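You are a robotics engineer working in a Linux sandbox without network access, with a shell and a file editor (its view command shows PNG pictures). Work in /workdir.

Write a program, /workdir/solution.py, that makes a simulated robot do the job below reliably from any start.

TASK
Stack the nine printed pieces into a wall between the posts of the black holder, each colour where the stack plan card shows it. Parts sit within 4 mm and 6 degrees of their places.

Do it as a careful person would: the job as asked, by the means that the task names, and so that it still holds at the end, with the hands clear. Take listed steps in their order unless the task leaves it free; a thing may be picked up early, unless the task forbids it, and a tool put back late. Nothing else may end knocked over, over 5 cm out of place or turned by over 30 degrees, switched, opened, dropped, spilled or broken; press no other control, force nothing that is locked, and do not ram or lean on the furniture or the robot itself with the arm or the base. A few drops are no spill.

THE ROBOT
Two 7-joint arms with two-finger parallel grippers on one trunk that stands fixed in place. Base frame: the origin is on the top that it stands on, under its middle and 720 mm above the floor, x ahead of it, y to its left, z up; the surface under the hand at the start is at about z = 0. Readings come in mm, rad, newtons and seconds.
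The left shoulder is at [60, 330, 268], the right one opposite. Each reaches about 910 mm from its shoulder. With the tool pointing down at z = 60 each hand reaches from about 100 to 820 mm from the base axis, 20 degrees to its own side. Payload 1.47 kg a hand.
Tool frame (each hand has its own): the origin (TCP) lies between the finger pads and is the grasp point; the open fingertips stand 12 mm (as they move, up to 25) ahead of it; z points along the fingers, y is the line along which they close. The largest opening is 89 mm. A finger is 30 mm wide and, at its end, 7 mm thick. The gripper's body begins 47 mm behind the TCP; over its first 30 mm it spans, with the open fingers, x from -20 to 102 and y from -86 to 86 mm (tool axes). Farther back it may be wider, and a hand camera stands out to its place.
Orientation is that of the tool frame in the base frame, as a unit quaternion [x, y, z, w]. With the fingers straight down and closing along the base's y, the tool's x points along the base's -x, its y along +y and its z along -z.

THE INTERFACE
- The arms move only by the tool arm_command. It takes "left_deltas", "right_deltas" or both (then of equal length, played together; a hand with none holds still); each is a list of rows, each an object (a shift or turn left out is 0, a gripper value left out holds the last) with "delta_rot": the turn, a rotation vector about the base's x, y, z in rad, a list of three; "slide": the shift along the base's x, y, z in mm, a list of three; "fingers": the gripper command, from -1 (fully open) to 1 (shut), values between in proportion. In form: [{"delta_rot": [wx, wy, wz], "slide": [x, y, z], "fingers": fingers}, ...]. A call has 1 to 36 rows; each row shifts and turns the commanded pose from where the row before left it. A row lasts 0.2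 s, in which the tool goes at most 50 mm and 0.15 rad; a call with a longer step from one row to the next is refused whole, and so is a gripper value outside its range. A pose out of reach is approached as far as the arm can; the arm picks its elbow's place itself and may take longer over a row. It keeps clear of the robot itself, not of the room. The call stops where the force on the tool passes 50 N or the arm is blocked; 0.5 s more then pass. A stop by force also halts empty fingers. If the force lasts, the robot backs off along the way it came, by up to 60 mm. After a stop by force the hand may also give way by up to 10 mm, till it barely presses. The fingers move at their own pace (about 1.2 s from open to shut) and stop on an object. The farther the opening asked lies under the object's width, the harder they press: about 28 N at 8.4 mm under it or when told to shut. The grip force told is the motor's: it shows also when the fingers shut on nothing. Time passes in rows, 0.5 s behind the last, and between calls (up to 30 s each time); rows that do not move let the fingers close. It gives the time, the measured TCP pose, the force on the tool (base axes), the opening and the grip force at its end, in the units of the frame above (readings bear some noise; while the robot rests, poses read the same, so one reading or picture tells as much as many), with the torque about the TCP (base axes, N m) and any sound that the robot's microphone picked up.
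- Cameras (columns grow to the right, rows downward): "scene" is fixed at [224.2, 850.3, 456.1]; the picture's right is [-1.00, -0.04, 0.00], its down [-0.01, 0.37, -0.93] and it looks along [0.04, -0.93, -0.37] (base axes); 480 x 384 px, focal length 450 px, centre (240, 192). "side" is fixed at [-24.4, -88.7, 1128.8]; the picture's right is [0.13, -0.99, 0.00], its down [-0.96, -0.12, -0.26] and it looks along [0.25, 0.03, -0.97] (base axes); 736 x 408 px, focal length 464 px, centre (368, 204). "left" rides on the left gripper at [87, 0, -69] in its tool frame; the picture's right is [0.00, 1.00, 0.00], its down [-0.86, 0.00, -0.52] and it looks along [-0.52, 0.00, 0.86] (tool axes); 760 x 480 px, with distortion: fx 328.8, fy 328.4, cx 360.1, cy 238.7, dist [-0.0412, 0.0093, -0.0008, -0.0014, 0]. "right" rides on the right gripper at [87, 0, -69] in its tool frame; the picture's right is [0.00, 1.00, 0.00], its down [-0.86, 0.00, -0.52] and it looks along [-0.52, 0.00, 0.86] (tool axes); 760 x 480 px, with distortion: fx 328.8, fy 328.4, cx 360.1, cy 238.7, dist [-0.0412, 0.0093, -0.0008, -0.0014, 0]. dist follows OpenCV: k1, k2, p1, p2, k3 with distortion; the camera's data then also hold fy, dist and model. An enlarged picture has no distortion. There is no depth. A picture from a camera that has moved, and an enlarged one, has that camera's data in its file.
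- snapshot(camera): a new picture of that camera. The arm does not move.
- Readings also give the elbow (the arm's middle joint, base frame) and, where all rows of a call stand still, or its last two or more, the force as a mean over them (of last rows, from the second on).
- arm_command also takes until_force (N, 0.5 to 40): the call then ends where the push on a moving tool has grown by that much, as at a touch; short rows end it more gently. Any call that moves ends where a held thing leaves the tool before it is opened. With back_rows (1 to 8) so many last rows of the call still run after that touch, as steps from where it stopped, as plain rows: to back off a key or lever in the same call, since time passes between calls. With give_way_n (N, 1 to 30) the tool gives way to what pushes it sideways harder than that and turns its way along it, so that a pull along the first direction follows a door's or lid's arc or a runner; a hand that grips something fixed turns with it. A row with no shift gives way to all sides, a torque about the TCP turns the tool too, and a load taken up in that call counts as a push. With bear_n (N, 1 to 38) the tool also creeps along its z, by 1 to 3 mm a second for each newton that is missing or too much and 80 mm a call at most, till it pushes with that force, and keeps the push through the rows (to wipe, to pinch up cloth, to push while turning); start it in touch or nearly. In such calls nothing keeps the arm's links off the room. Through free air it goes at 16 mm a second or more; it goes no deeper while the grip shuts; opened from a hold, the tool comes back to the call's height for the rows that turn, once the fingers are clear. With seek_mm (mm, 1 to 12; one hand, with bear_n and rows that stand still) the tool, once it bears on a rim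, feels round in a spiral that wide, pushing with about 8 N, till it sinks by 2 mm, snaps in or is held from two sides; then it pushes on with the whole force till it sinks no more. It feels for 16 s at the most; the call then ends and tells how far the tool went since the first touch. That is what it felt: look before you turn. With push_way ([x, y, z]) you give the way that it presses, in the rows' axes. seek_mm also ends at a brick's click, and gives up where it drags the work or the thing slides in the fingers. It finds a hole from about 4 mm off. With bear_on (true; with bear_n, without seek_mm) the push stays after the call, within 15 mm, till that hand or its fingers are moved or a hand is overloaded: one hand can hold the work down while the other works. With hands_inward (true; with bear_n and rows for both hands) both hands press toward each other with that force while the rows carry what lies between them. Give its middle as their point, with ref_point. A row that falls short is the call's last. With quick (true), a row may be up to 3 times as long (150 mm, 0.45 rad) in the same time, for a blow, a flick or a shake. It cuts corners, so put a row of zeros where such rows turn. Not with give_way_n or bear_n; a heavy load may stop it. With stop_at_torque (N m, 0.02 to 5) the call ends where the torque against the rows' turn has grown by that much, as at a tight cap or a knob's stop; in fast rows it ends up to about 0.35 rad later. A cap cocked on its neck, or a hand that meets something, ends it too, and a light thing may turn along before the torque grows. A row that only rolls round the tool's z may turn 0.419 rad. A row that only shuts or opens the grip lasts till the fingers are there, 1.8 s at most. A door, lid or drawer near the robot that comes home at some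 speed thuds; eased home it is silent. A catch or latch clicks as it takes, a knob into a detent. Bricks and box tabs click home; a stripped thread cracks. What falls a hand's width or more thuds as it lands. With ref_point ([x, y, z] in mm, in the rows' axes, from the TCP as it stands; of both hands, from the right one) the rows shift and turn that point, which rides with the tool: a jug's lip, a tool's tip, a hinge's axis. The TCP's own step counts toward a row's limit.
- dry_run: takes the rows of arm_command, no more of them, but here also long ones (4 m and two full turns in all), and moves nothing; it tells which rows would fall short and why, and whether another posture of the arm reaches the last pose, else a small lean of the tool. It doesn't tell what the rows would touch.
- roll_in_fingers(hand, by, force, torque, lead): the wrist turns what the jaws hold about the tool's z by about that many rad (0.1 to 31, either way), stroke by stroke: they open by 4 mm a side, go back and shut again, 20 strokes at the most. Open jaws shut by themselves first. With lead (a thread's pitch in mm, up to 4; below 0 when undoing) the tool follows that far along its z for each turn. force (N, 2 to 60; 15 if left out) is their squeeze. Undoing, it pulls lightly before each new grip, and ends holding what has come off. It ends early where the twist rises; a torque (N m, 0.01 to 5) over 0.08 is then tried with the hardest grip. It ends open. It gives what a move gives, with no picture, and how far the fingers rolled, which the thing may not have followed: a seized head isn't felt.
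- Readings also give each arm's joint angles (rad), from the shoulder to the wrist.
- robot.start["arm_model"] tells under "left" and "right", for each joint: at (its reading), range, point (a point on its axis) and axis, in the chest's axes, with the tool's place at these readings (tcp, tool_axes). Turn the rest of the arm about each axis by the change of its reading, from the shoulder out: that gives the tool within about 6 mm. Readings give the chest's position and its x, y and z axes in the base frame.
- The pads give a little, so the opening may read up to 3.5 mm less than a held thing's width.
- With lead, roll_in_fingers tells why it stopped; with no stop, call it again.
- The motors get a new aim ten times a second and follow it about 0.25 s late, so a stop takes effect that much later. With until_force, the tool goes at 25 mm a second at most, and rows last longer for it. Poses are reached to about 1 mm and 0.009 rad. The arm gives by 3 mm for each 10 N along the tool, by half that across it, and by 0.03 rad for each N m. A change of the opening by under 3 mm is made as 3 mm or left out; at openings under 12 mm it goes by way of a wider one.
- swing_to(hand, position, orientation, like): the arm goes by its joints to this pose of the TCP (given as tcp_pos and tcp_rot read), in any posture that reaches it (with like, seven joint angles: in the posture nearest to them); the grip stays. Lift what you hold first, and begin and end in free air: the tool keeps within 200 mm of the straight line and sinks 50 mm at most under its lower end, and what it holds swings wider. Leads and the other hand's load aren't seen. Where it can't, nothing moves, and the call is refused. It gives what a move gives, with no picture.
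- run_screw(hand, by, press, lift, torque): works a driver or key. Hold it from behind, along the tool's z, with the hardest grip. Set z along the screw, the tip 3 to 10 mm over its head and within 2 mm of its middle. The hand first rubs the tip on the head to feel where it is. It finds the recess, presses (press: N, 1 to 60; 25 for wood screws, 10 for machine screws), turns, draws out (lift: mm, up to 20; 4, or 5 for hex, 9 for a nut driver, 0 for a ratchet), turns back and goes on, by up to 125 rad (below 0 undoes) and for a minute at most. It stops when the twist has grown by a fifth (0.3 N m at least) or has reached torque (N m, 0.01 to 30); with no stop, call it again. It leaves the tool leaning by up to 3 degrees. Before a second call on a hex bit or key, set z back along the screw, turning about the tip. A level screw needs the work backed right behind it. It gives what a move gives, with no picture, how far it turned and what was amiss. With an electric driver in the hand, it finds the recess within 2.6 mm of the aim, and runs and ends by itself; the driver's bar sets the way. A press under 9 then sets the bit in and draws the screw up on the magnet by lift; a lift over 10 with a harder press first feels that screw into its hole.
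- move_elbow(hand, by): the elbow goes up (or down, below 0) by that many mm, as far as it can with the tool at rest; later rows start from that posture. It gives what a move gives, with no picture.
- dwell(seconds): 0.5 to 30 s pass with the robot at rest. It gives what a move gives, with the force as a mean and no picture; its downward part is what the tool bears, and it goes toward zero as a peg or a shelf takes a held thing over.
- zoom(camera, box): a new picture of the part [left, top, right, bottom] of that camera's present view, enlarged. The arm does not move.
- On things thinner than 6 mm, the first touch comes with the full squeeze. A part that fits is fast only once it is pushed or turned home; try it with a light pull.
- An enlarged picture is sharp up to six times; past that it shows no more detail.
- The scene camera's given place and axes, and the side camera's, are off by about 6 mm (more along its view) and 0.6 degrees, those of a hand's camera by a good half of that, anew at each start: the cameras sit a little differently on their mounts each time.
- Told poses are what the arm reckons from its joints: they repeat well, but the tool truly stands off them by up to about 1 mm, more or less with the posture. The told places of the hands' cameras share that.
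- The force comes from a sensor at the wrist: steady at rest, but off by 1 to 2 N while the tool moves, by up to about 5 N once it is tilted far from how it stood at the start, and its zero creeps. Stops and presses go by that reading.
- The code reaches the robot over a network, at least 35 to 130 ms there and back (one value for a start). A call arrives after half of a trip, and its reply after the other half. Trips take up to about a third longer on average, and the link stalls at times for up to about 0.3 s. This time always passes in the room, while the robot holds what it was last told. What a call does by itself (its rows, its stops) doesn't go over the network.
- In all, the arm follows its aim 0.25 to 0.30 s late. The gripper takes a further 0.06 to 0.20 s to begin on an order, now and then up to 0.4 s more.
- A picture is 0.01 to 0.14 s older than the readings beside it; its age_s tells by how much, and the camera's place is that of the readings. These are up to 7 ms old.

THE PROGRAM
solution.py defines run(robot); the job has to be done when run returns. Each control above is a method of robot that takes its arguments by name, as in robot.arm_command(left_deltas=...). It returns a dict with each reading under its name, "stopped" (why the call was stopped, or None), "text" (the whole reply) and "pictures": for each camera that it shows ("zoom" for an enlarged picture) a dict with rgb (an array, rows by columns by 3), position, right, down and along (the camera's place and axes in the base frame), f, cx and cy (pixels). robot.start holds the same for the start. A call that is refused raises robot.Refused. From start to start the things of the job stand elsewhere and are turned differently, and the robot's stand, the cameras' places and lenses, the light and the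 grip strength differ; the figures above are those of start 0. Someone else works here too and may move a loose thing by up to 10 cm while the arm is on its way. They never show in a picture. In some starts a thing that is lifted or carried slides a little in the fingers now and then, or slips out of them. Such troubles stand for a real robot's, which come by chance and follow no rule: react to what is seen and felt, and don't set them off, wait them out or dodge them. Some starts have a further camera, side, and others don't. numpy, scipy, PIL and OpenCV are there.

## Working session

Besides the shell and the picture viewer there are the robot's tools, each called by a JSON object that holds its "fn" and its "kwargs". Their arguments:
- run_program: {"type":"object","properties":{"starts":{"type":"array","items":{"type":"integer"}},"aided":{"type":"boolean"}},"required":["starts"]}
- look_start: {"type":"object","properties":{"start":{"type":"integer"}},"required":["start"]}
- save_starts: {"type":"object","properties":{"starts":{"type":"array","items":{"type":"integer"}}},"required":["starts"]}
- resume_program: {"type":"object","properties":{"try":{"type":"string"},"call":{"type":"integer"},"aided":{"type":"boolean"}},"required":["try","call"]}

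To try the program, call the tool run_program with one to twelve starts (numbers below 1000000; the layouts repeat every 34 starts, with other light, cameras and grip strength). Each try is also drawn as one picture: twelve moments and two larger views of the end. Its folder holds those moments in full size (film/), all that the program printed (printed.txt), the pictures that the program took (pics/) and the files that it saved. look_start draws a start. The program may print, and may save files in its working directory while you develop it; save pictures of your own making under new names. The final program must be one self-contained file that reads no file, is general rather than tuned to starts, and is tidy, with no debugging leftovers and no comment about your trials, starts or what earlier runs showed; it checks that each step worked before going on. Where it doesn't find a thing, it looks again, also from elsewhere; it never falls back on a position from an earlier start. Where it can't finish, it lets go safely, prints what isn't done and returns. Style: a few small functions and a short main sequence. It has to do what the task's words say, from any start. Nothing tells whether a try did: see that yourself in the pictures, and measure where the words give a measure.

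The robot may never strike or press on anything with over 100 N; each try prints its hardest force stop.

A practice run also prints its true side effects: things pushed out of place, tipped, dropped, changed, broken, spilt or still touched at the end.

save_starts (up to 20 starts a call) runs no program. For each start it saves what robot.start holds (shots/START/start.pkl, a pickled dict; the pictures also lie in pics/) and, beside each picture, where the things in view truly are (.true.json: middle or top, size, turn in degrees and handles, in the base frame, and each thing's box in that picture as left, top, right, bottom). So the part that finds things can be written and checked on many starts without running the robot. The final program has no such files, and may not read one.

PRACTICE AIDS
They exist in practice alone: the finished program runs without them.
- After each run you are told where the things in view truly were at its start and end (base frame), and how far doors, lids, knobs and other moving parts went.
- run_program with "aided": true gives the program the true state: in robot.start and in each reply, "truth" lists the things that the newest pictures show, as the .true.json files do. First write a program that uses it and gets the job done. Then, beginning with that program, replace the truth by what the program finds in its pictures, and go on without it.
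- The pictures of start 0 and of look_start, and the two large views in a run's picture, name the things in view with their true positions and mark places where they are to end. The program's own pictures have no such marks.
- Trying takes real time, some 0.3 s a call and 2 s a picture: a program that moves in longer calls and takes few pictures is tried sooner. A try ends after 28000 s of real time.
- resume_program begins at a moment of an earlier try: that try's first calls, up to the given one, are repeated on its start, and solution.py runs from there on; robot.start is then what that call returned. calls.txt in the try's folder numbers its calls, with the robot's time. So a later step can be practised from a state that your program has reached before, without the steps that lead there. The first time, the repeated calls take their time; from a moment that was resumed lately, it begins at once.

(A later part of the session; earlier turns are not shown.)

```bash
cd /workdir && cat parts/a_*.py parts/b_*.py parts/c_*.py
```

```text
"""Builds the wall of nine pieces that the stack plan card shows.

The card, the holder and the pieces are found by fitting their shapes to the hand cameras'
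pictures. Each piece is stood up on the table, gripped anew by its two faces and lowered
into the wall by touch. Lengths are in mm. The frames of the card, the holder and the pieces
have x to the right, y away from the viewer and z up, as seen from the front.
"""
from contextlib import suppress
from dataclasses import dataclass, replace
from functools import partial
from itertools import dropwhile, product
from operator import attrgetter, itemgetter

import cv2
import numpy as np
from scipy.ndimage import gaussian_filter1d, maximum_filter1d
from scipy.sparse.csgraph import dijkstra
from scipy.spatial import ConvexHull, Delaunay
from scipy.spatial.transform import Rotation
from scipy.special import softmax


class Trouble(Exception):
    """A step did not work out."""


class Refusal(Trouble):
    """The robot refused a call."""


# ---------------------------------------------------------------- poses and solids
# A pose is a 4 x 4 matrix. A solid is a box with rounded edges, kept as a 5 x 4 array:
# its pose, then its three half sizes and its radius. Leading axes hold many of either.

def frame(position=(0, 0, 0), rotation=np.eye(3)):
    position, rotation = np.asarray(position), np.asarray(rotation)
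    pose = np.zeros(np.broadcast_shapes(position.shape[:-1], rotation.shape[:-2]) + (4, 4))
    pose[..., :3, :3], pose[..., :3, 3], pose[..., 3, 3] = rotation, position, 1
    return pose


def shift(x=0, y=0, z=0):
    return frame(np.stack(np.broadcast_arrays(x, y, z), -1))


def turn(axis, degrees):
    vectors = np.outer(np.radians(degrees), np.eye(3)["xyz".index(axis)])
    return frame(rotation=Rotation.from_rotvec(vectors).as_matrix().reshape(np.shape(degrees) + (3, 3)))


def inverse(pose):
    back = pose[..., :3, :3].swapaxes(-1, -2)
    return frame(-(back @ pose[..., :3, 3:])[..., 0], back)


def apply(pose, points):
    return points @ pose[..., :3, :3].swapaxes(-1, -2) + pose[..., None, :3, 3]


def difference(start, goal):
    """The shift and the rotation vector, in base axes, that lead from start to goal."""
    rotation = goal[..., :3, :3] @ start[..., :3, :3].swapaxes(-1, -2)
    return np.concatenate([goal[..., :3, 3] - start[..., :3, 3], Rotation.from_matrix(rotation).as_rotvec()], -1)


def nudged(pose, step):
    return frame(pose[..., :3, 3] + step[..., :3], Rotation.from_rotvec(step[..., 3:]).as_matrix() @ pose[..., :3, :3])


def is_near(first, second, distance, degrees):
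    gap = difference(first, second)
    return length(gap[:3]) < distance and length(gap[3:]) < np.radians(degrees)


def length(vectors):
    return np.linalg.norm(vectors, axis=-1)


def unit(vectors):
    return vectors / np.maximum(length(vectors), 1e-9)[..., None]


def grid(*axes):
    return np.stack(np.meshgrid(*axes, indexing="ij"), -1).reshape(-1, len(axes)).astype(float)


def box(low, high, radius=0.0):
    low, high = np.array(low, float), np.array(high, float)
    return np.vstack([frame((low + high) / 2), [*abs(high - low) / 2, radius]])[None]


def balls(start, end, radius, count):
    return join(*[box(centre - radius, centre + radius, radius) for centre in np.linspace(start, end, count)])


def join(*groups):
    return np.concatenate(groups or [np.zeros((0, 5, 4))], -3)


def placed(pose, solids):
    poses = pose[..., None, :, :] @ solids[..., :4, :]
    return np.concatenate([poses, np.broadcast_to(solids[..., 4:, :], poses[..., :1, :].shape)], -2)


def grown(solids, by):
    solids = solids.copy()
    solids[..., 4, :] = np.maximum(solids[..., 4, :] + by, 0)
    return solids


def corners(solids):
    return apply(solids[:, :4], grid(*[(-1, 1)] * 3) * solids[:, None, 4, :3])


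def is_inside(points, solids):
    local = apply(inverse(solids[:, :4]), points.reshape(-1, 3))
    return (abs(local) < solids[:, None, 4, :3]).all(2).any(0).reshape(points.shape[:-1])


def ray_length(origin, rays, solids):
    """How far each unit ray runs before it meets a solid."""
    local = inverse(solids[:, :4])
    start, way = apply(local, origin[None]), rays @ solids[:, :3, :3] + 1e-12
    half = solids[:, None, 4, :3] * np.sign(way)
    enter, leave = ((-half - start) / way).max(-1), ((half - start) / way).min(-1)
    return np.where((enter < leave) & (enter > 0), enter, np.inf).min(0, initial=np.inf)


def separation(solids, half):
    """A lower bound of the distance from each solid to the box with these half sizes at the origin."""
    centre, sides, radius = solids[:, :3, 3], solids[:, :3, :3], solids[:, 4, 3]
    own = sides.swapaxes(1, 2)
    axes = unit(np.concatenate([(centre - np.clip(centre, -half, half))[:, None], own, 0 * own + np.eye(3)]
                               + [np.cross(own, axis) for axis in np.eye(3)], 1))
    spread = (abs(axes @ sides) * (solids[:, 4, :3] - radius[:, None])[:, None]).sum(2)
    return (abs(axes @ centre[..., None])[..., 0] - abs(axes) @ half - spread).max(1) - radius


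def clearance(groups, obstacles, enough=20.0):
    """The least gap between each group of solids and the obstacles, counted up to enough."""
    least = np.full(len(groups), enough)
    solids = groups.reshape(-1, 5, 4)
    centres = solids[:, :3, 3].copy()
    bounds = length(solids[:, 4, :3] - solids[:, 4, 3:]) + solids[:, 4, 3] + enough
    for local, (*half, radius) in zip(inverse(obstacles[:, :4]), obstacles[:, 4]):
        core = np.array(half) - radius
        outside = np.maximum(abs(apply(local, centres)) - core, 0)
        near = np.flatnonzero(np.einsum("ij,ij->i", outside, outside) < (bounds + radius) ** 2)
        near = near[least[near // groups.shape[1]] > 0]
        if len(near):
            np.minimum.at(least, near // groups.shape[1], separation(placed(local, solids[near]), core) - radius)
    return least


# ---------------------------------------------------------------- the things of the job

PITCH, CUBE, COLUMNS, ROWS = 28.0, 27.2, 9, 4
PLATE = 8.0
HOLDER = join(box((-152.3, -38, 0), (152.3, 38, PLATE), 2), *[part for side in (-1, 1) for part in (
    box((side * 126.4, -18.4, PLATE), (side * 138.4, 18.4, 116)),
    box((side * 130, -18.4, 116), (side * 138.4, 18.4, 123.4)),
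    box((-126.4, side * 14.4, PLATE), (126.4, side * 18.4, 14)))])
CARD_FACE, CARD_CELL, CARD_MARGIN = turn("x", -30), 38.0, 80.0
CARD = join(placed(CARD_FACE, box((-210, 0, 0), (210, 4, 305))), box((-205, 60, 0), (205, 195, 100)))
# The wall behind the card and the room for what hangs on it, in the card's frame.
BACK_WALL = join(box((-2000, 195, -100), (2000, 400, 1500)), box((-2000, 135, 470), (2000, 400, 1500)))
TABLE = box((-2000, -2000, -200), (2000, 2000, 0))
MAST = join(box((-47, -47, -40), (47, 47, 85), 30), box((-120, -30, 55), (75, 30, 108), 8),
            placed(shift(z=100) @ turn("y", -16), box((-20, -17, 0), (20, 17, 800), 12)),
            box((-330, -130, 640), (-90, 130, 950), 20))
# Hue in degrees from and to, and the least saturation, once the table's colour is WOOD.
HUES = {"pink": (320, 358, 0.3), "red": (355, 372, 0.68), "orange": (12, 29, 0.72), "yellow": (29, 62, 0.62),
        "green": (80, 146, 0.4), "teal": (148, 196, 0.35), "blue": (200, 246, 0.35), "purple": (250, 320, 0.3)}
COLOURS = [*HUES, "white"]
LABELS = COLOURS + ["black", "wood"]
WOOD = np.array([172.0, 130.0, 91.0])


@dataclass(eq=False)
class Thing:
    colour: str
    shape: np.ndarray
    pose: np.ndarray = None
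    slot: np.ndarray = None     # a piece's place in the holder's frame
    found: bool = False         # whether the pose is borne out by the last look
    seated: bool = False

    @property
    def solids(self):
        return join() if self.pose is None else placed(self.pose, self.shape)


def piece_from_plan(colour, plan):
    rows, columns = np.nonzero(plan == colour)
    cells = np.c_[(columns - (COLUMNS - 1) / 2) * PITCH, 0 * rows, PLATE + CUBE / 2 + rows * PITCH]
    middle = cells.mean(0)
    cubes = [box(cell - CUBE / 2, cell + CUBE / 2, 1.1) for cell in cells - middle]
    return Thing(colour, join(*cubes), slot=frame(middle))


def symmetries(shape):
    """The turns that bring a piece's outline onto itself."""
    cells = shape[:, :3, 3]
    turns = [turn("y", quarter) @ turn("z", half) for quarter in (0, 90, 180, 270) for half in (0, 180)]
    return np.array([t for t in turns if length(apply(t, cells)[:, None] - cells).min(1).max() < 1])


def rests(shape):
    """The poses in which a piece rests on the table, each with the lean (rad) that would tip it."""
    found = [(shift(z=CUBE / 2) @ turn("x", side), 1.0) for side in (-90, 90)]
    profile = corners(shape).reshape(-1, 3)[:, ::2]
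    hull = profile[ConvexHull(profile).vertices]
    for first, second in zip(hull, np.roll(hull, -1, 0)):
        along = unit(second - first)
        height = first @ (along[1], -along[0])
        lean = np.arctan2(min(-first @ along, second @ along), height)
        if lean > 0.1:
            found.append((shift(z=height) @ turn("y", np.degrees(np.arctan2(along[1], along[0]))), lean))
    return found


# ---------------------------------------------------------------- seeing

# Each edge of a box: the normals of the two faces that meet there, and its direction.
BOX_EDGES = np.array([np.roll(np.diag([*signs, 1]), axis, 1) for signs in product((-1, 1), repeat=2) for axis in range(3)])
OUTLINE, CREASE, GROOVE = range(3)
FAINTEST_EDGE = 0.008
# How far (mm, rad) a fit may move each kind of unknown.
ON_TABLE = np.diag([8, 8, 0.05, 5e-4, 5e-4, 0.2])
ANYHOW = np.diag([8, 8, 8, 0.2, 0.2, 0.2])
FIXED = np.zeros((6, 6))
IN_FINGERS = (4, 1.5, 4, 0.006, 0.01, 0.006)
SLIPPED = (4, 1.5, 4, 0.006, 0.08, 0.006)
IN_WALL = (0.5, 0.1, 0.03, 0.001, 0.003, 0.003)
ARM_ERROR = np.array([0.4, 0.4, 0.4, 7e-4, 7e-4, 7e-4])
MOUNT_ERROR = (3, 3, 3, 0.006, 0.006, 0.006)


def freedom(pose, spreads):
    """Spreads along and about a pose's own axes, as a matrix in base axes."""
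    return np.kron(np.eye(2), pose[:3, :3]) * spreads


def table_colour(rgb):
    hue, saturation, value = cv2.split(cv2.cvtColor(rgb.astype(np.float32), cv2.COLOR_RGB2HSV))
    wood = (hue > 8) & (hue < 45) & (saturation > 0.3) & (saturation < 0.75) & (value > 80)
    return np.median(rgb[wood], 0) if wood.any() else WOOD


def label_pixels(rgb):
    hue, saturation, value = cv2.split(cv2.cvtColor(rgb, cv2.COLOR_RGB2HSV))
    labels = np.full(hue.shape, LABELS.index("wood"), np.uint8)
    labels[saturation < 0.3] = LABELS.index("white")
    labels[value < 62] = LABELS.index("black")
    woody = (abs(hue - 30) < 7) & (saturation < 0.76)
    for index, (low, high, least) in enumerate(HUES.values()):
        vivid = (saturation > least) & (saturation * value > (30 if low < 70 or low > 300 else 14)) & ~woody
        labels[vivid & ((hue - low) % 360 < high - low)] = index
    return labels


class View:
    """A picture without distortion or colour cast, and the solids that may hide things in it."""

    def __init__(self, picture, wood, blockers, mount=np.eye(4)):
        self.lens = np.array([[picture["f"], 0, picture["cx"] - 0.5],
                              [0, picture.get("fy", picture["f"]), picture["cy"] - 0.5], [0, 0, 1]])
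        rgb = cv2.undistort(picture["rgb"], self.lens, np.array(picture.get("dist", np.zeros(5)), float))
        self.rgb = cv2.GaussianBlur((rgb * (WOOD / wood)).astype(np.float32), (0, 0), 0.7)
        self.labels = label_pixels(self.rgb)
        self.size = np.array(self.labels.shape[::-1])
        axes = Rotation.from_matrix(np.c_[picture["right"], picture["down"], picture["along"]])
        self.told = self.pose = frame(picture["position"], axes.as_matrix()) @ mount
        self.blockers = blockers

    @property
    def eye(self):
        return self.pose[:3, 3]

    def project(self, points):
        seen = (points - self.eye) @ (self.pose[:3, :3] @ self.lens.T)
        return np.where(seen[..., 2:] > 10, seen[..., :2] / np.maximum(seen[..., 2:], 10), -1e3)

    def shows(self, pixels):
        return ((pixels > 2) & (pixels < self.size - 3)).all(-1)

    def overlooks(self, points):
        """Whether the camera is near and high enough to measure things at these points."""
        return length(points - self.eye) < min(650, np.sqrt(1300 * max(self.eye[2], 60)))

    def rays(self, pixels):
        return unit(np.c_[pixels, np.ones(len(pixels))] @ (self.pose[:3, :3] @ np.linalg.inv(self.lens)).T)

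    def sees(self, points, others=join()):
        free = ray_length(self.eye, unit(points - self.eye), join(self.blockers, others))
        return self.shows(self.project(points)) & (free > length(points - self.eye) - 3)

    def hidden(self, others=join()):
        """The mask of the pixels that blockers or other solids cover."""
        columns, rows = self.size // 6
        rays = self.rays((grid(range(rows), range(columns))[:, ::-1] + 0.5) * self.size / (columns, rows))
        covered = np.isfinite(ray_length(self.eye, rays, join(self.blockers, others))).reshape(rows, columns)
        return cv2.resize(covered.astype(np.float32), tuple(self.size)) > 0.5

    def sample(self, image, points):
        """The image's values where the points appear, 0 outside of it."""
        pixels = np.clip(np.rint(self.project(points)), -1, self.size).astype(int)
        return np.pad(image, (0, 1))[pixels[..., 1], pixels[..., 0]]


def edges(solids, eye):
    """Points on the edges of some solids that show from eye, their normals across the view and their kinds."""
    core = solids[:, 4, :3] - solids[:, 4, 3:]
    which, edge = grid(range(len(solids)), range(len(BOX_EDGES))).astype(int).T
    counts = np.ceil((core[which] * abs(BOX_EDGES[edge, 2])).sum(1) / 2.5).astype(int)
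    spots = np.concatenate([(2 * np.arange(count) + 1) / count - 1 for count in counts])[:, None]
    which, edge = np.repeat(which, counts), BOX_EDGES[np.repeat(edge, counts)]
    axes, radius = solids[which, :3, :3].swapaxes(1, 2), solids[which, 4, 3:]
    points = solids[which, :3, 3] + (((edge[:, 0] + edge[:, 1] + spots * edge[:, 2]) * core[which])[:, None] @ axes)[:, 0]
    faces, along = edge[:, :2] @ axes, (edge @ axes)[:, 2]
    covered = is_inside(points[:, None] + 3 * faces - faces[:, ::-1], solids)
    slant = ((faces * (eye - points)[:, None]).sum(2) - radius) / length(eye - points)[:, None]
    facing = (slant > 0) & ~covered
    normals = unit(np.cross(points - eye, along))
    normals *= np.where((normals * faces.sum(1)).sum(1) < 0, -1, 1)[:, None]
    kinds = np.select([covered.any(1), facing.all(1)], [GROOVE, CREASE], OUTLINE)
    groove = (faces * np.where(covered, 1.35, 0.1)[..., None]).sum(1)
    outmost = faces[np.arange(len(faces)), (faces * normals[:, None]).sum(2).argmax(1)]
    points = points + radius * np.choose(kinds[:, None], [outmost, faces.mean(1), groove])
    shown = facing.any(1) & (ray_length(eye, unit(points - eye), grown(solids, -0.8)) > length(points - eye) - 2)
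    shown &= (kinds == OUTLINE) | ~(facing & (slant < 0.08)).any(1)
    points, normals, kinds = points[shown], normals[shown], kinds[shown]
    backed = np.isfinite(ray_length(eye, unit(points + 2 * normals - eye), grown(solids, 0.5)))
    return points, normals, np.where(backed & (kinds == OUTLINE), CREASE, kinds)


def edge_offsets(view, thing, others, reach):
    """The visible edge points and normals, how far along each normal the picture has that edge
    (NaN where it has none within reach), and how exactly that can be told."""
    points, normals, kinds = edges(thing.solids, view.eye)
    seen = view.sees(points, others) & view.sees(points - 2 * normals, others)
    seen &= (kinds == OUTLINE) | (thing.colour != "black") & view.sees(points + 2 * normals, others)
    points, normals, kinds = points[seen], normals[seen], kinds[seen, None]
    pixel = (points - view.eye) @ view.pose[:3, 2] / view.lens[0, 0]
    if not seen.any():
        return points, normals, pixel, pixel
    span = int(min(reach / pixel.min(), 60)) + 7
    steps = np.arange(-span, span + 0.1, 0.5)
    spans = np.outer(pixel, steps)
    where = view.project(points[:, None] + spans[..., None] * normals[:, None]).astype(np.float32)
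    own = cv2.remap(view.labels, where, None, cv2.INTER_NEAREST, borderMode=cv2.BORDER_REPLICATE) == LABELS.index(thing.colour)
    colours = cv2.remap(view.rgb, where, None, cv2.INTER_LINEAR, borderMode=cv2.BORDER_REPLICATE)
    step = length(gaussian_filter1d(colours, 1, axis=1, order=1))
    valley = 4 * gaussian_filter1d(length(colours), 2, order=2, truncate=6).clip(0)
    strength = np.where(kinds == GROOVE, valley, step)
    contrast = strength / (gaussian_filter1d(length(colours), 4) + 60) / FAINTEST_EDGE
    ending = -gaussian_filter1d(1.0 * own, 3, order=1) * (kinds == OUTLINE)
    peaks = (strength == maximum_filter1d(strength, 7)) & (contrast > 1) & (abs(spans) < np.maximum(reach, 2.5 * pixel)[:, None])
    scores = np.where(peaks, -1 / np.maximum(contrast, 1) + 6 * ending - 0.5 * abs(spans) / reach, -np.inf)
    weights = strength ** 3 * (abs(steps - steps[scores.argmax(1), None]) <= 2) + 1e-9
    offsets = (weights * spans).sum(1) / weights.sum(1)
    return points, normals, np.where(peaks.any(1), offsets, np.nan), np.where(kinds[:, 0] == OUTLINE, 0.15, 0.4) + 0.5 * pixel


def support(views, thing, others):
    """How well, from 0 to 1, the views bear out a thing's visible edge points, and how many these are."""
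    matches, own = [], []
    for view in views:
        points, normals, offsets, noise = edge_offsets(view, thing, others, 1.5)
        inner = np.array(LABELS)[view.sample(view.labels, points - 3 * normals)]
        own.extend((inner == thing.colour) | (inner == "wood") & (thing.colour == "white"))     # white takes on its tint
        matches.extend(np.nan_to_num(1 / (1 + (offsets / noise / 2) ** 4)))
    return min(sum(matches), 6 * sum(own)) / max(len(own), 1), len(own)


def lever(points, normals, pose):
    return np.c_[normals, np.cross(points - pose[:3, 3], normals)]


def adjust(views, freedoms, others=join(), reaches=(8, 5, 3, 1.5, 1.5), arm_error=0.0, mount_error=0.0):
    """Moves things and cameras, as far as each is free to, till the outlines lie on the edges seen.
    Returns the correction that the views' camera mount needs."""
    things = list(freedoms)
    starts = [item.pose for item in things + views]
    unknown = np.zeros((len(starts) + 1, 6))
    for reach in reaches:
        system, pull = np.eye(unknown.size), -unknown.ravel()
        for (i, thing), (j, view) in product(enumerate(things), enumerate(views, len(things))):
            cover = join(others, *[other.solids for other in things if other is not thing])
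            found = edge_offsets(view, thing, cover, reach)
            points, normals, offsets, noise = (part[np.isfinite(found[2])] for part in found)
            slopes = np.zeros((len(points),) + unknown.shape)
            slopes[:, i] = lever(points, normals, thing.pose) @ freedoms[thing]
            slopes[:, j] = -lever(points, normals, view.pose) @ freedom(view.pose, arm_error)
            slopes[:, -1] = -lever(points, normals, view.pose) @ freedom(view.pose, mount_error)
            slopes = slopes.reshape(len(points), unknown.size)
            weights = 1 / noise ** 2 / (1 + (offsets / np.maximum(noise, 0.5 * reach - 0.5)) ** 2) ** 2
            system += slopes.T * weights @ slopes
            pull += slopes.T * weights @ offsets
        unknown += np.linalg.solve(system, pull).reshape(-1, 6)
        mount = nudged(np.eye(4), unknown[-1] * mount_error)
        for item, start, step in zip(things + views, starts, unknown):
            item.pose = (nudged(start, freedoms[item] @ step) if item in freedoms
                         else start @ mount @ nudged(np.eye(4), step * arm_error))
    return mount


def best_fit(views, thing, guesses, free, others=join()):
    """Fits a thing from one guessed pose after another, the likeliest first; returns the best support and pose."""
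    best = 0, None
    for pose in guesses:
        trial = replace(thing, pose=pose)
        adjust(views, {trial: free}, others)
        share, count = support(views, trial, others)
        if count > 20 and share > best[0] + 0.03:
            best = share, trial.pose
        if best[0] > 0.93:
            break
    return best


def agreement(evidence, poses):
    """How well each pose suits the evidence: triples of a view, votes for its pixels and model points."""
    return sum(view.sample(votes, apply(poses, points)).mean(-1) for view, votes, points in evidence)


def best_placing(evidence, places, step, rest=np.eye(4)):
    """The pose on the table that suits the evidence best, sought from a grid of x, y and heading."""
    def poses(rows):
        return shift(rows[:, 0], rows[:, 1]) @ turn("z", rows[:, 2]) @ rest

    for scale in (0.5, 0.25, 0.12, 0.06, 0):
        scores = np.concatenate([agreement(evidence, poses(places[i:i + 4000])) for i in range(0, len(places), 4000)])
        best = places[np.argsort(-scores)[:6]]
        places = (best[:, None] + grid(*[(-1, 0, 1)] * 3) * step * scale).reshape(-1, 3)
    return poses(best)[0], scores.max()


def find_pattern(views, pattern, step, others=join()):
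    """The pose on the table at which the views show the pattern's colours at its points, or None."""
    evidence, coverage = [], []
    for view in views:
        free = 1 - view.hidden(others).astype(np.int8)
        for names, points in pattern:
            evidence.append((view, (2 * np.isin(LABELS, names).astype(np.int8) - 1)[view.labels] * free, points))
            coverage.append((view, free, points))
    places = grid(np.arange(100, 800, step[0]), np.arange(-600, 601, step[1]), np.arange(-180, 1, step[2]))
    pose, score = best_placing(evidence, places, step)
    return pose if score > max(0.6 * len(pattern), 0.5 * agreement(coverage, pose)) else None


def card_cells():
    across, up = (np.arange(COLUMNS) - (COLUMNS - 1) / 2) * CARD_CELL, CARD_MARGIN + (np.arange(ROWS) + 0.5) * CARD_CELL
    return grid(up, [0], across)[:, ::-1]


def find_card(views):
    paper = np.r_[grid(range(-180, 181, 60), [0], (18, 60, 248)), grid((-198, 198), [0], range(40, 300, 50))]
    drawn = np.r_[grid(range(-180, 181, 90), [0], [75]), grid((-178, 178), [0], (110, 160, 210))]
    pattern = [(list(HUES), card_cells()), (["white"], paper), (["black"], drawn)]
    return find_pattern(views, [(names, apply(CARD_FACE, points)) for names, points in pattern], (20, 20, 7.5))


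def find_holder(views, card):
    body = np.r_[grid((-146, -90, -40, 40, 90, 146), (-34, -24, 24, 34), [PLATE]), grid((-132, 132), (-14, 14), (40, 75, 110))]
    around = np.r_[grid(range(-140, 141, 56), (-60, -48, 48, 60), [0]), grid((-174, -162, 162, 174), (-30, 30), [0])]
    return find_pattern(views, [(["black"], body), (["wood"], around)], (20, 20, 7.5), card.solids)


def read_plan(views, card):
    """The colour of each cell on the card, bottom row first; None unless each colour has four."""
    spots = apply(card.pose @ CARD_FACE, (card_cells()[:, None] + grid((-8, 0, 8), [0], (-8, 0, 8))).reshape(-1, 3))
    votes = sum(np.eye(len(LABELS))[view.sample(view.labels, spots)] * view.sees(spots)[:, None] for view in views)
    votes = votes.reshape(ROWS, COLUMNS, -1, len(LABELS)).sum(2)[..., :len(COLOURS)]
    plan = np.array(COLOURS)[votes.argmax(2)]
    return plan if votes.max(2).min() >= 5 and all((plan == colour).sum() == 4 for colour in COLOURS) else None


def blobs(view, mask):
    """Where on the table the largest piece-sized patches of a mask lie."""
    _, _, stats, middles = cv2.connectedComponentsWithStats(
        cv2.morphologyEx(mask.astype(np.uint8), cv2.MORPH_CLOSE, np.ones((5, 5))))
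    rays = view.rays(middles[1:])
    distance = (CUBE / 2 - view.eye[2]) / np.minimum(rays[:, 2], -1e-3)
    area = stats[1:, cv2.CC_STAT_AREA] * (distance / view.lens[0, 0]) ** 2 * (rays @ view.pose[:3, 2]) ** 3
    spots = view.eye + rays * distance[:, None]
    likely = np.flatnonzero((area > 1200) & (area < 16000) & view.overlooks(spots))
    return spots[likely[np.argsort(abs(area[likely] - 4000))[:3]]]


def find_piece(view, piece, others):
    """The pose of a piece that rests on the table in a view, or None."""
    mask = view.labels == LABELS.index(piece.colour)
    if not len(blobs(view, mask)):
        return None
    free = ~view.hidden(others)
    votes = (mask.astype(np.int8) - (view.labels == LABELS.index("wood"))) * free
    evidence = [(view, votes, corners(grown(piece.shape, -3)).reshape(-1, 3))]
    found = [(0.72, None)]
    for middle in blobs(view, mask & free):
        guesses = []
        for rest, _ in rests(piece.shape):
            spot = middle + (view.eye - middle) * (rest[2, 3] - middle[2]) / (view.eye[2] - middle[2])
            places = grid(range(-16, 17, 8), range(-16, 17, 8), range(0, 360, 15)) + (*spot[:2], 0)
            guesses.append(best_placing(evidence, places, (8, 8, 15), rest))
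        for pose, score in guesses:
            if score > max(0.3, max(other for _, other in guesses) - 0.2):
                trial = replace(piece, pose=pose)
                adjust([view], {trial: ON_TABLE}, others)
                share, count = support([view], trial, others)
                found.append((share * count / (count + 10) + 0.05 * abs(pose[2, 1]), trial.pose))
    return max(found, key=itemgetter(0))[1]
```

```bash
cd /workdir && cat parts/d_*.py
```

```text
# ---------------------------------------------------------------- the arms

WIDE_OPEN, PLAY = 88.8, 16.0
MAST_BEARING = 1.8      # the first joint's angle at which an arm would go behind the mast
HAND = join(box((-25, -55, -43), (25, 55, -85), 8), box((-42, -58, -85), (42, 58, -180), 20),
            box((-61, -21, -79), (-30, 21, -129), 4), box((69, -19, -61), (117, 19, -111), 12),
            box((36, -10, -88), (85, 10, -132), 8))


def fingertip(opening):
    """How far the fingertips stand ahead of the TCP."""
    return np.sqrt(55.0 ** 2 - (opening / 2 - 9) ** 2) - 30


def fingers(shut, opened):
    """The room that the fingers take up between two openings, in the tool frame."""
    inner, outer, tip = shut / 2, opened / 2, fingertip(shut)
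    one = join(box((-15.5, inner, tip), (15.5, outer + 7, tip - 14)),
               box((-16, inner, tip - 12), (16, outer + 14, tip - 40)),
               box((-16, inner + 2, tip - 36), (16, outer + 26, tip - 72), 5),
               box((-8, outer + 20, tip - 52), (8, min(86, outer + 50), -95), 5))
    return join(one, placed(turn("z", 180), one))


def link_solids(side):
    """Balls that cover each link of the arm as it stands with all joints at zero."""
    chains = {1: [((0, 80, 0), (0, 75, 117), 50, 3), ((0, 0, 112), (0, 0, 172), 50, 2)],
              2: [((0, 0, 227), (52, 30, 293), 50, 2)],
              3: [((52, -55, 293), (-25, -50, 387), 48, 3), ((-25, 0, 372), (-25, 0, 477), 46, 3)],
              4: [((-25, -35, 532), (-25, -42, 635), 44, 3)],
              5: [((-25, 20, 635), (-95, 0, 622), 48, 2), ((-60, 10, 645), (-101, 0, 675), 46, 2)]}
    flip = np.array([1, -side, 1])
    return {link: join(*[balls(start * flip, end * flip, *size) for start, end, *size in rows])
            for link, rows in chains.items()}


class Arm:
    """One arm's kinematics, shape, controls and camera. Both arms share the newest readings."""

    def __init__(self, robot, name, readings):
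        self.robot, self.name, self.readings = robot, name, readings
        self.side = 1 if name == "left" else -1
        model, chest = robot.start["arm_model"][name], np.array(robot.start["chest position"])
        self.at, (self.low, self.high) = np.array(model["at"]), np.array(model["range"]).T
        self.points, self.axes = model["point"] + chest, unit(np.array(model["axis"]))
        self.tool_at = frame(model["tcp"] + chest, Rotation.from_matrix(np.transpose(model["tool_axes"])).as_matrix())
        self.shoulder, self.high[0] = self.points[0], MAST_BEARING
        upright = inverse(self.links(np.zeros((1, 7)))[0]) @ frame(self.shoulder)
        self.shapes = {link: placed(upright[link], solids) for link, solids in link_solids(self.side).items()}
        self.column = placed(shift(*self.shoulder[:2]), join(
            box((-52, -52, -60), (52, 52, 325), 52), box((-110, -25, 0), (0, 25, 65)),
            *[placed(turn("z", angle), box((-64, -27, 0), (64, 27, 12))) for angle in (0, 45, 90, 135)]))
        self.woods = [table_colour(robot.start["pictures"][name]["rgb"])]
        self.mount = np.eye(4)
        self.first_view = View(robot.start["pictures"][name], WOOD, join())
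        self.camera = inverse(self.pose) @ self.first_view.pose
        self.home, self.aim = self.posture, self.pose
        self.load = self.hold = None        # the piece in the fingers and its pose in the tool frame

    @property
    def pose(self):
        rotation = Rotation.from_quat(self.readings[self.name + "_tcp_rot"]).as_matrix()
        return frame(self.readings[self.name + "_tcp_pos"], rotation)

    @property
    def posture(self):
        return np.array(self.readings[self.name + "_joint angles"])

    @property
    def opening(self):
        return self.readings[self.name + "_gripper_width"]

    def links(self, postures):
        turns = Rotation.from_rotvec(((postures - self.at)[..., None] * self.axes).reshape(-1, 3))
        turns = turns.as_matrix().reshape(-1, 7, 3, 3)
        links = frame(self.points - (turns @ self.points[..., None])[..., 0], turns)
        for joint in range(1, 7):
            links[:, joint] = links[:, joint - 1] @ links[:, joint]
        return links

    def tools(self, postures):
        return self.links(postures)[:, 6] @ self.tool_at

    def plain_postures(self, goals):
        """Postures with the elbow up that face the goals."""
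        wrist = (goals @ shift(z=-247))[:, :3, 3] - self.shoulder
        postures = np.tile([0, 0, 0, 2, 0, 1.15, 0], (len(goals), 1))
        postures[:, 0] = np.arctan2(wrist[:, 1], wrist[:, 0]) * self.axes[0, 2]
        rest = inverse(self.tools(postures)) @ goals
        roll = np.arctan2(rest[:, 1, 0] - rest[:, 0, 1], rest[:, 0, 0] + rest[:, 1, 1])
        postures[:, 6] = roll * (self.axes[6] @ self.tool_at[:3, 2])
        return postures

    def solve(self, goals, near=None):
        """Postures that reach the goals, and how strained each is (infinite if out of reach)."""
        postures = self.plain_postures(goals) if near is None else near + np.zeros((len(goals), 7))
        for _ in range(10 if near is None else 5):
            links = self.links(postures)
            tools = links[:, 6] @ self.tool_at
            axes = (links[..., :3, :3] @ self.axes[..., None])[..., 0]
            levers = tools[:, None, :3, 3] - apply(links, self.points[:, None])[:, :, 0]
            slopes = np.concatenate([np.cross(axes, levers) / 300, axes], 2)
            square = slopes.swapaxes(1, 2) @ slopes + 1e-3 * np.eye(6)
            error = difference(tools, goals) / (300, 300, 300, 1, 1, 1)
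            step = (slopes @ np.linalg.solve(square, error[..., None]))[..., 0]
            postures += step / np.maximum(1, abs(step).max(1, keepdims=True) / 0.5)
        if near is None:
            postures[:, 6] = (postures[:, 6] + np.pi) % (2 * np.pi) - np.pi
        room = np.minimum(postures - self.low, self.high - postures).min(1)
        room = np.minimum(room, np.sqrt(np.linalg.eigvalsh(square)[:, 0]) - 0.04)
        return postures, np.where((length(error) < 2e-3) & (room > 0.08), 0.15 / np.maximum(room, 0.08), np.inf)

    def solids(self, posture):
        links = self.links(posture[None])[0]
        hand = placed(links[6] @ self.tool_at, join(HAND, fingers(self.opening + 9, self.opening)))
        return join(self.column, hand, *[placed(links[link], shape) for link, shape in self.shapes.items()])

    def clearance(self, postures, carried, obstacles):
        """The least gap to the obstacles and to itself; carried are the fingers and their load."""
        links = self.links(postures)
        parts = {link: placed(links[:, link], shape) for link, shape in self.shapes.items()}
        hand = join(*[placed(links[:, 6] @ self.tool_at, solids) for solids in (HAND, carried)])
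        outer = join(hand, parts[5], parts[4])
        return np.min([clearance(join(outer, parts[3], parts[2], parts[1]), obstacles),
                       clearance(outer, self.column, 28) - 8,
                       clearance(placed(inverse(links[:, 1]), outer), self.shapes[1]),
                       clearance(placed(inverse(links[:, 3]), hand), self.shapes[3])], 0)

    def call(self, control, **arguments):
        try:
            reply = getattr(self.robot, control)(**arguments)
        except self.robot.Refused as refusal:
            raise Refusal(f"{control} was refused: {refusal}") from refusal
        self.readings.update(reply)
        if self.load:
            self.load.pose = self.pose @ self.hold
            if self.opening < CUBE - 6:
                self.load.pose, self.load.found = shift(*self.load.pose[:2, 3]) @ rests(self.load.shape)[0][0], False
                self.load, self.aim = None, self.pose
                raise Trouble("a piece slipped out of the fingers")
        return reply

    def slide(self, goal, pace=30.0, **options):
        """Moves the tool straight to the goal at pace mm a row; tells why if it was stopped.
        Each move makes up for half of what the last one missed its aim by."""
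        way = difference(nudged(self.aim, difference(self.aim, self.pose) / 2), goal)
        count = int(min(36, max(length(way[:3]) / pace, length(way[3:]) / 0.12) + 1))
        row = {"slide": (way[:3] / count).tolist(), "delta_rot": (way[3:] / count).tolist()}
        stopped = self.call("arm_command", **{self.name + "_deltas": [row] * count}, **options)["stopped"]
        self.aim = self.pose if stopped else goal
        return stopped

    def swing(self, posture):
        """Moves the joints straight to a posture; tells why if it was stopped."""
        tools = self.tools(np.linspace(self.posture, posture, int(abs(posture - self.posture).max() / 0.3) + 2))
        try:
            stopped = self.call("swing_to", hand=self.name, position=tools[-1, :3, 3].tolist(), like=posture.tolist(),
                                orientation=Rotation.from_matrix(tools[-1, :3, :3]).as_quat().tolist())["stopped"]
        except Refusal:
            return next(filter(None, map(self.slide, tools[1:])), None)
        self.aim = self.pose if stopped else tools[-1]
        return stopped

    def set_opening(self, opening):
        if abs(opening - self.opening) > 3:
            self.call("arm_command", **{self.name + "_deltas": [{"fingers": 1 - 2 * min(opening / WIDE_OPEN, 1)}]})
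```

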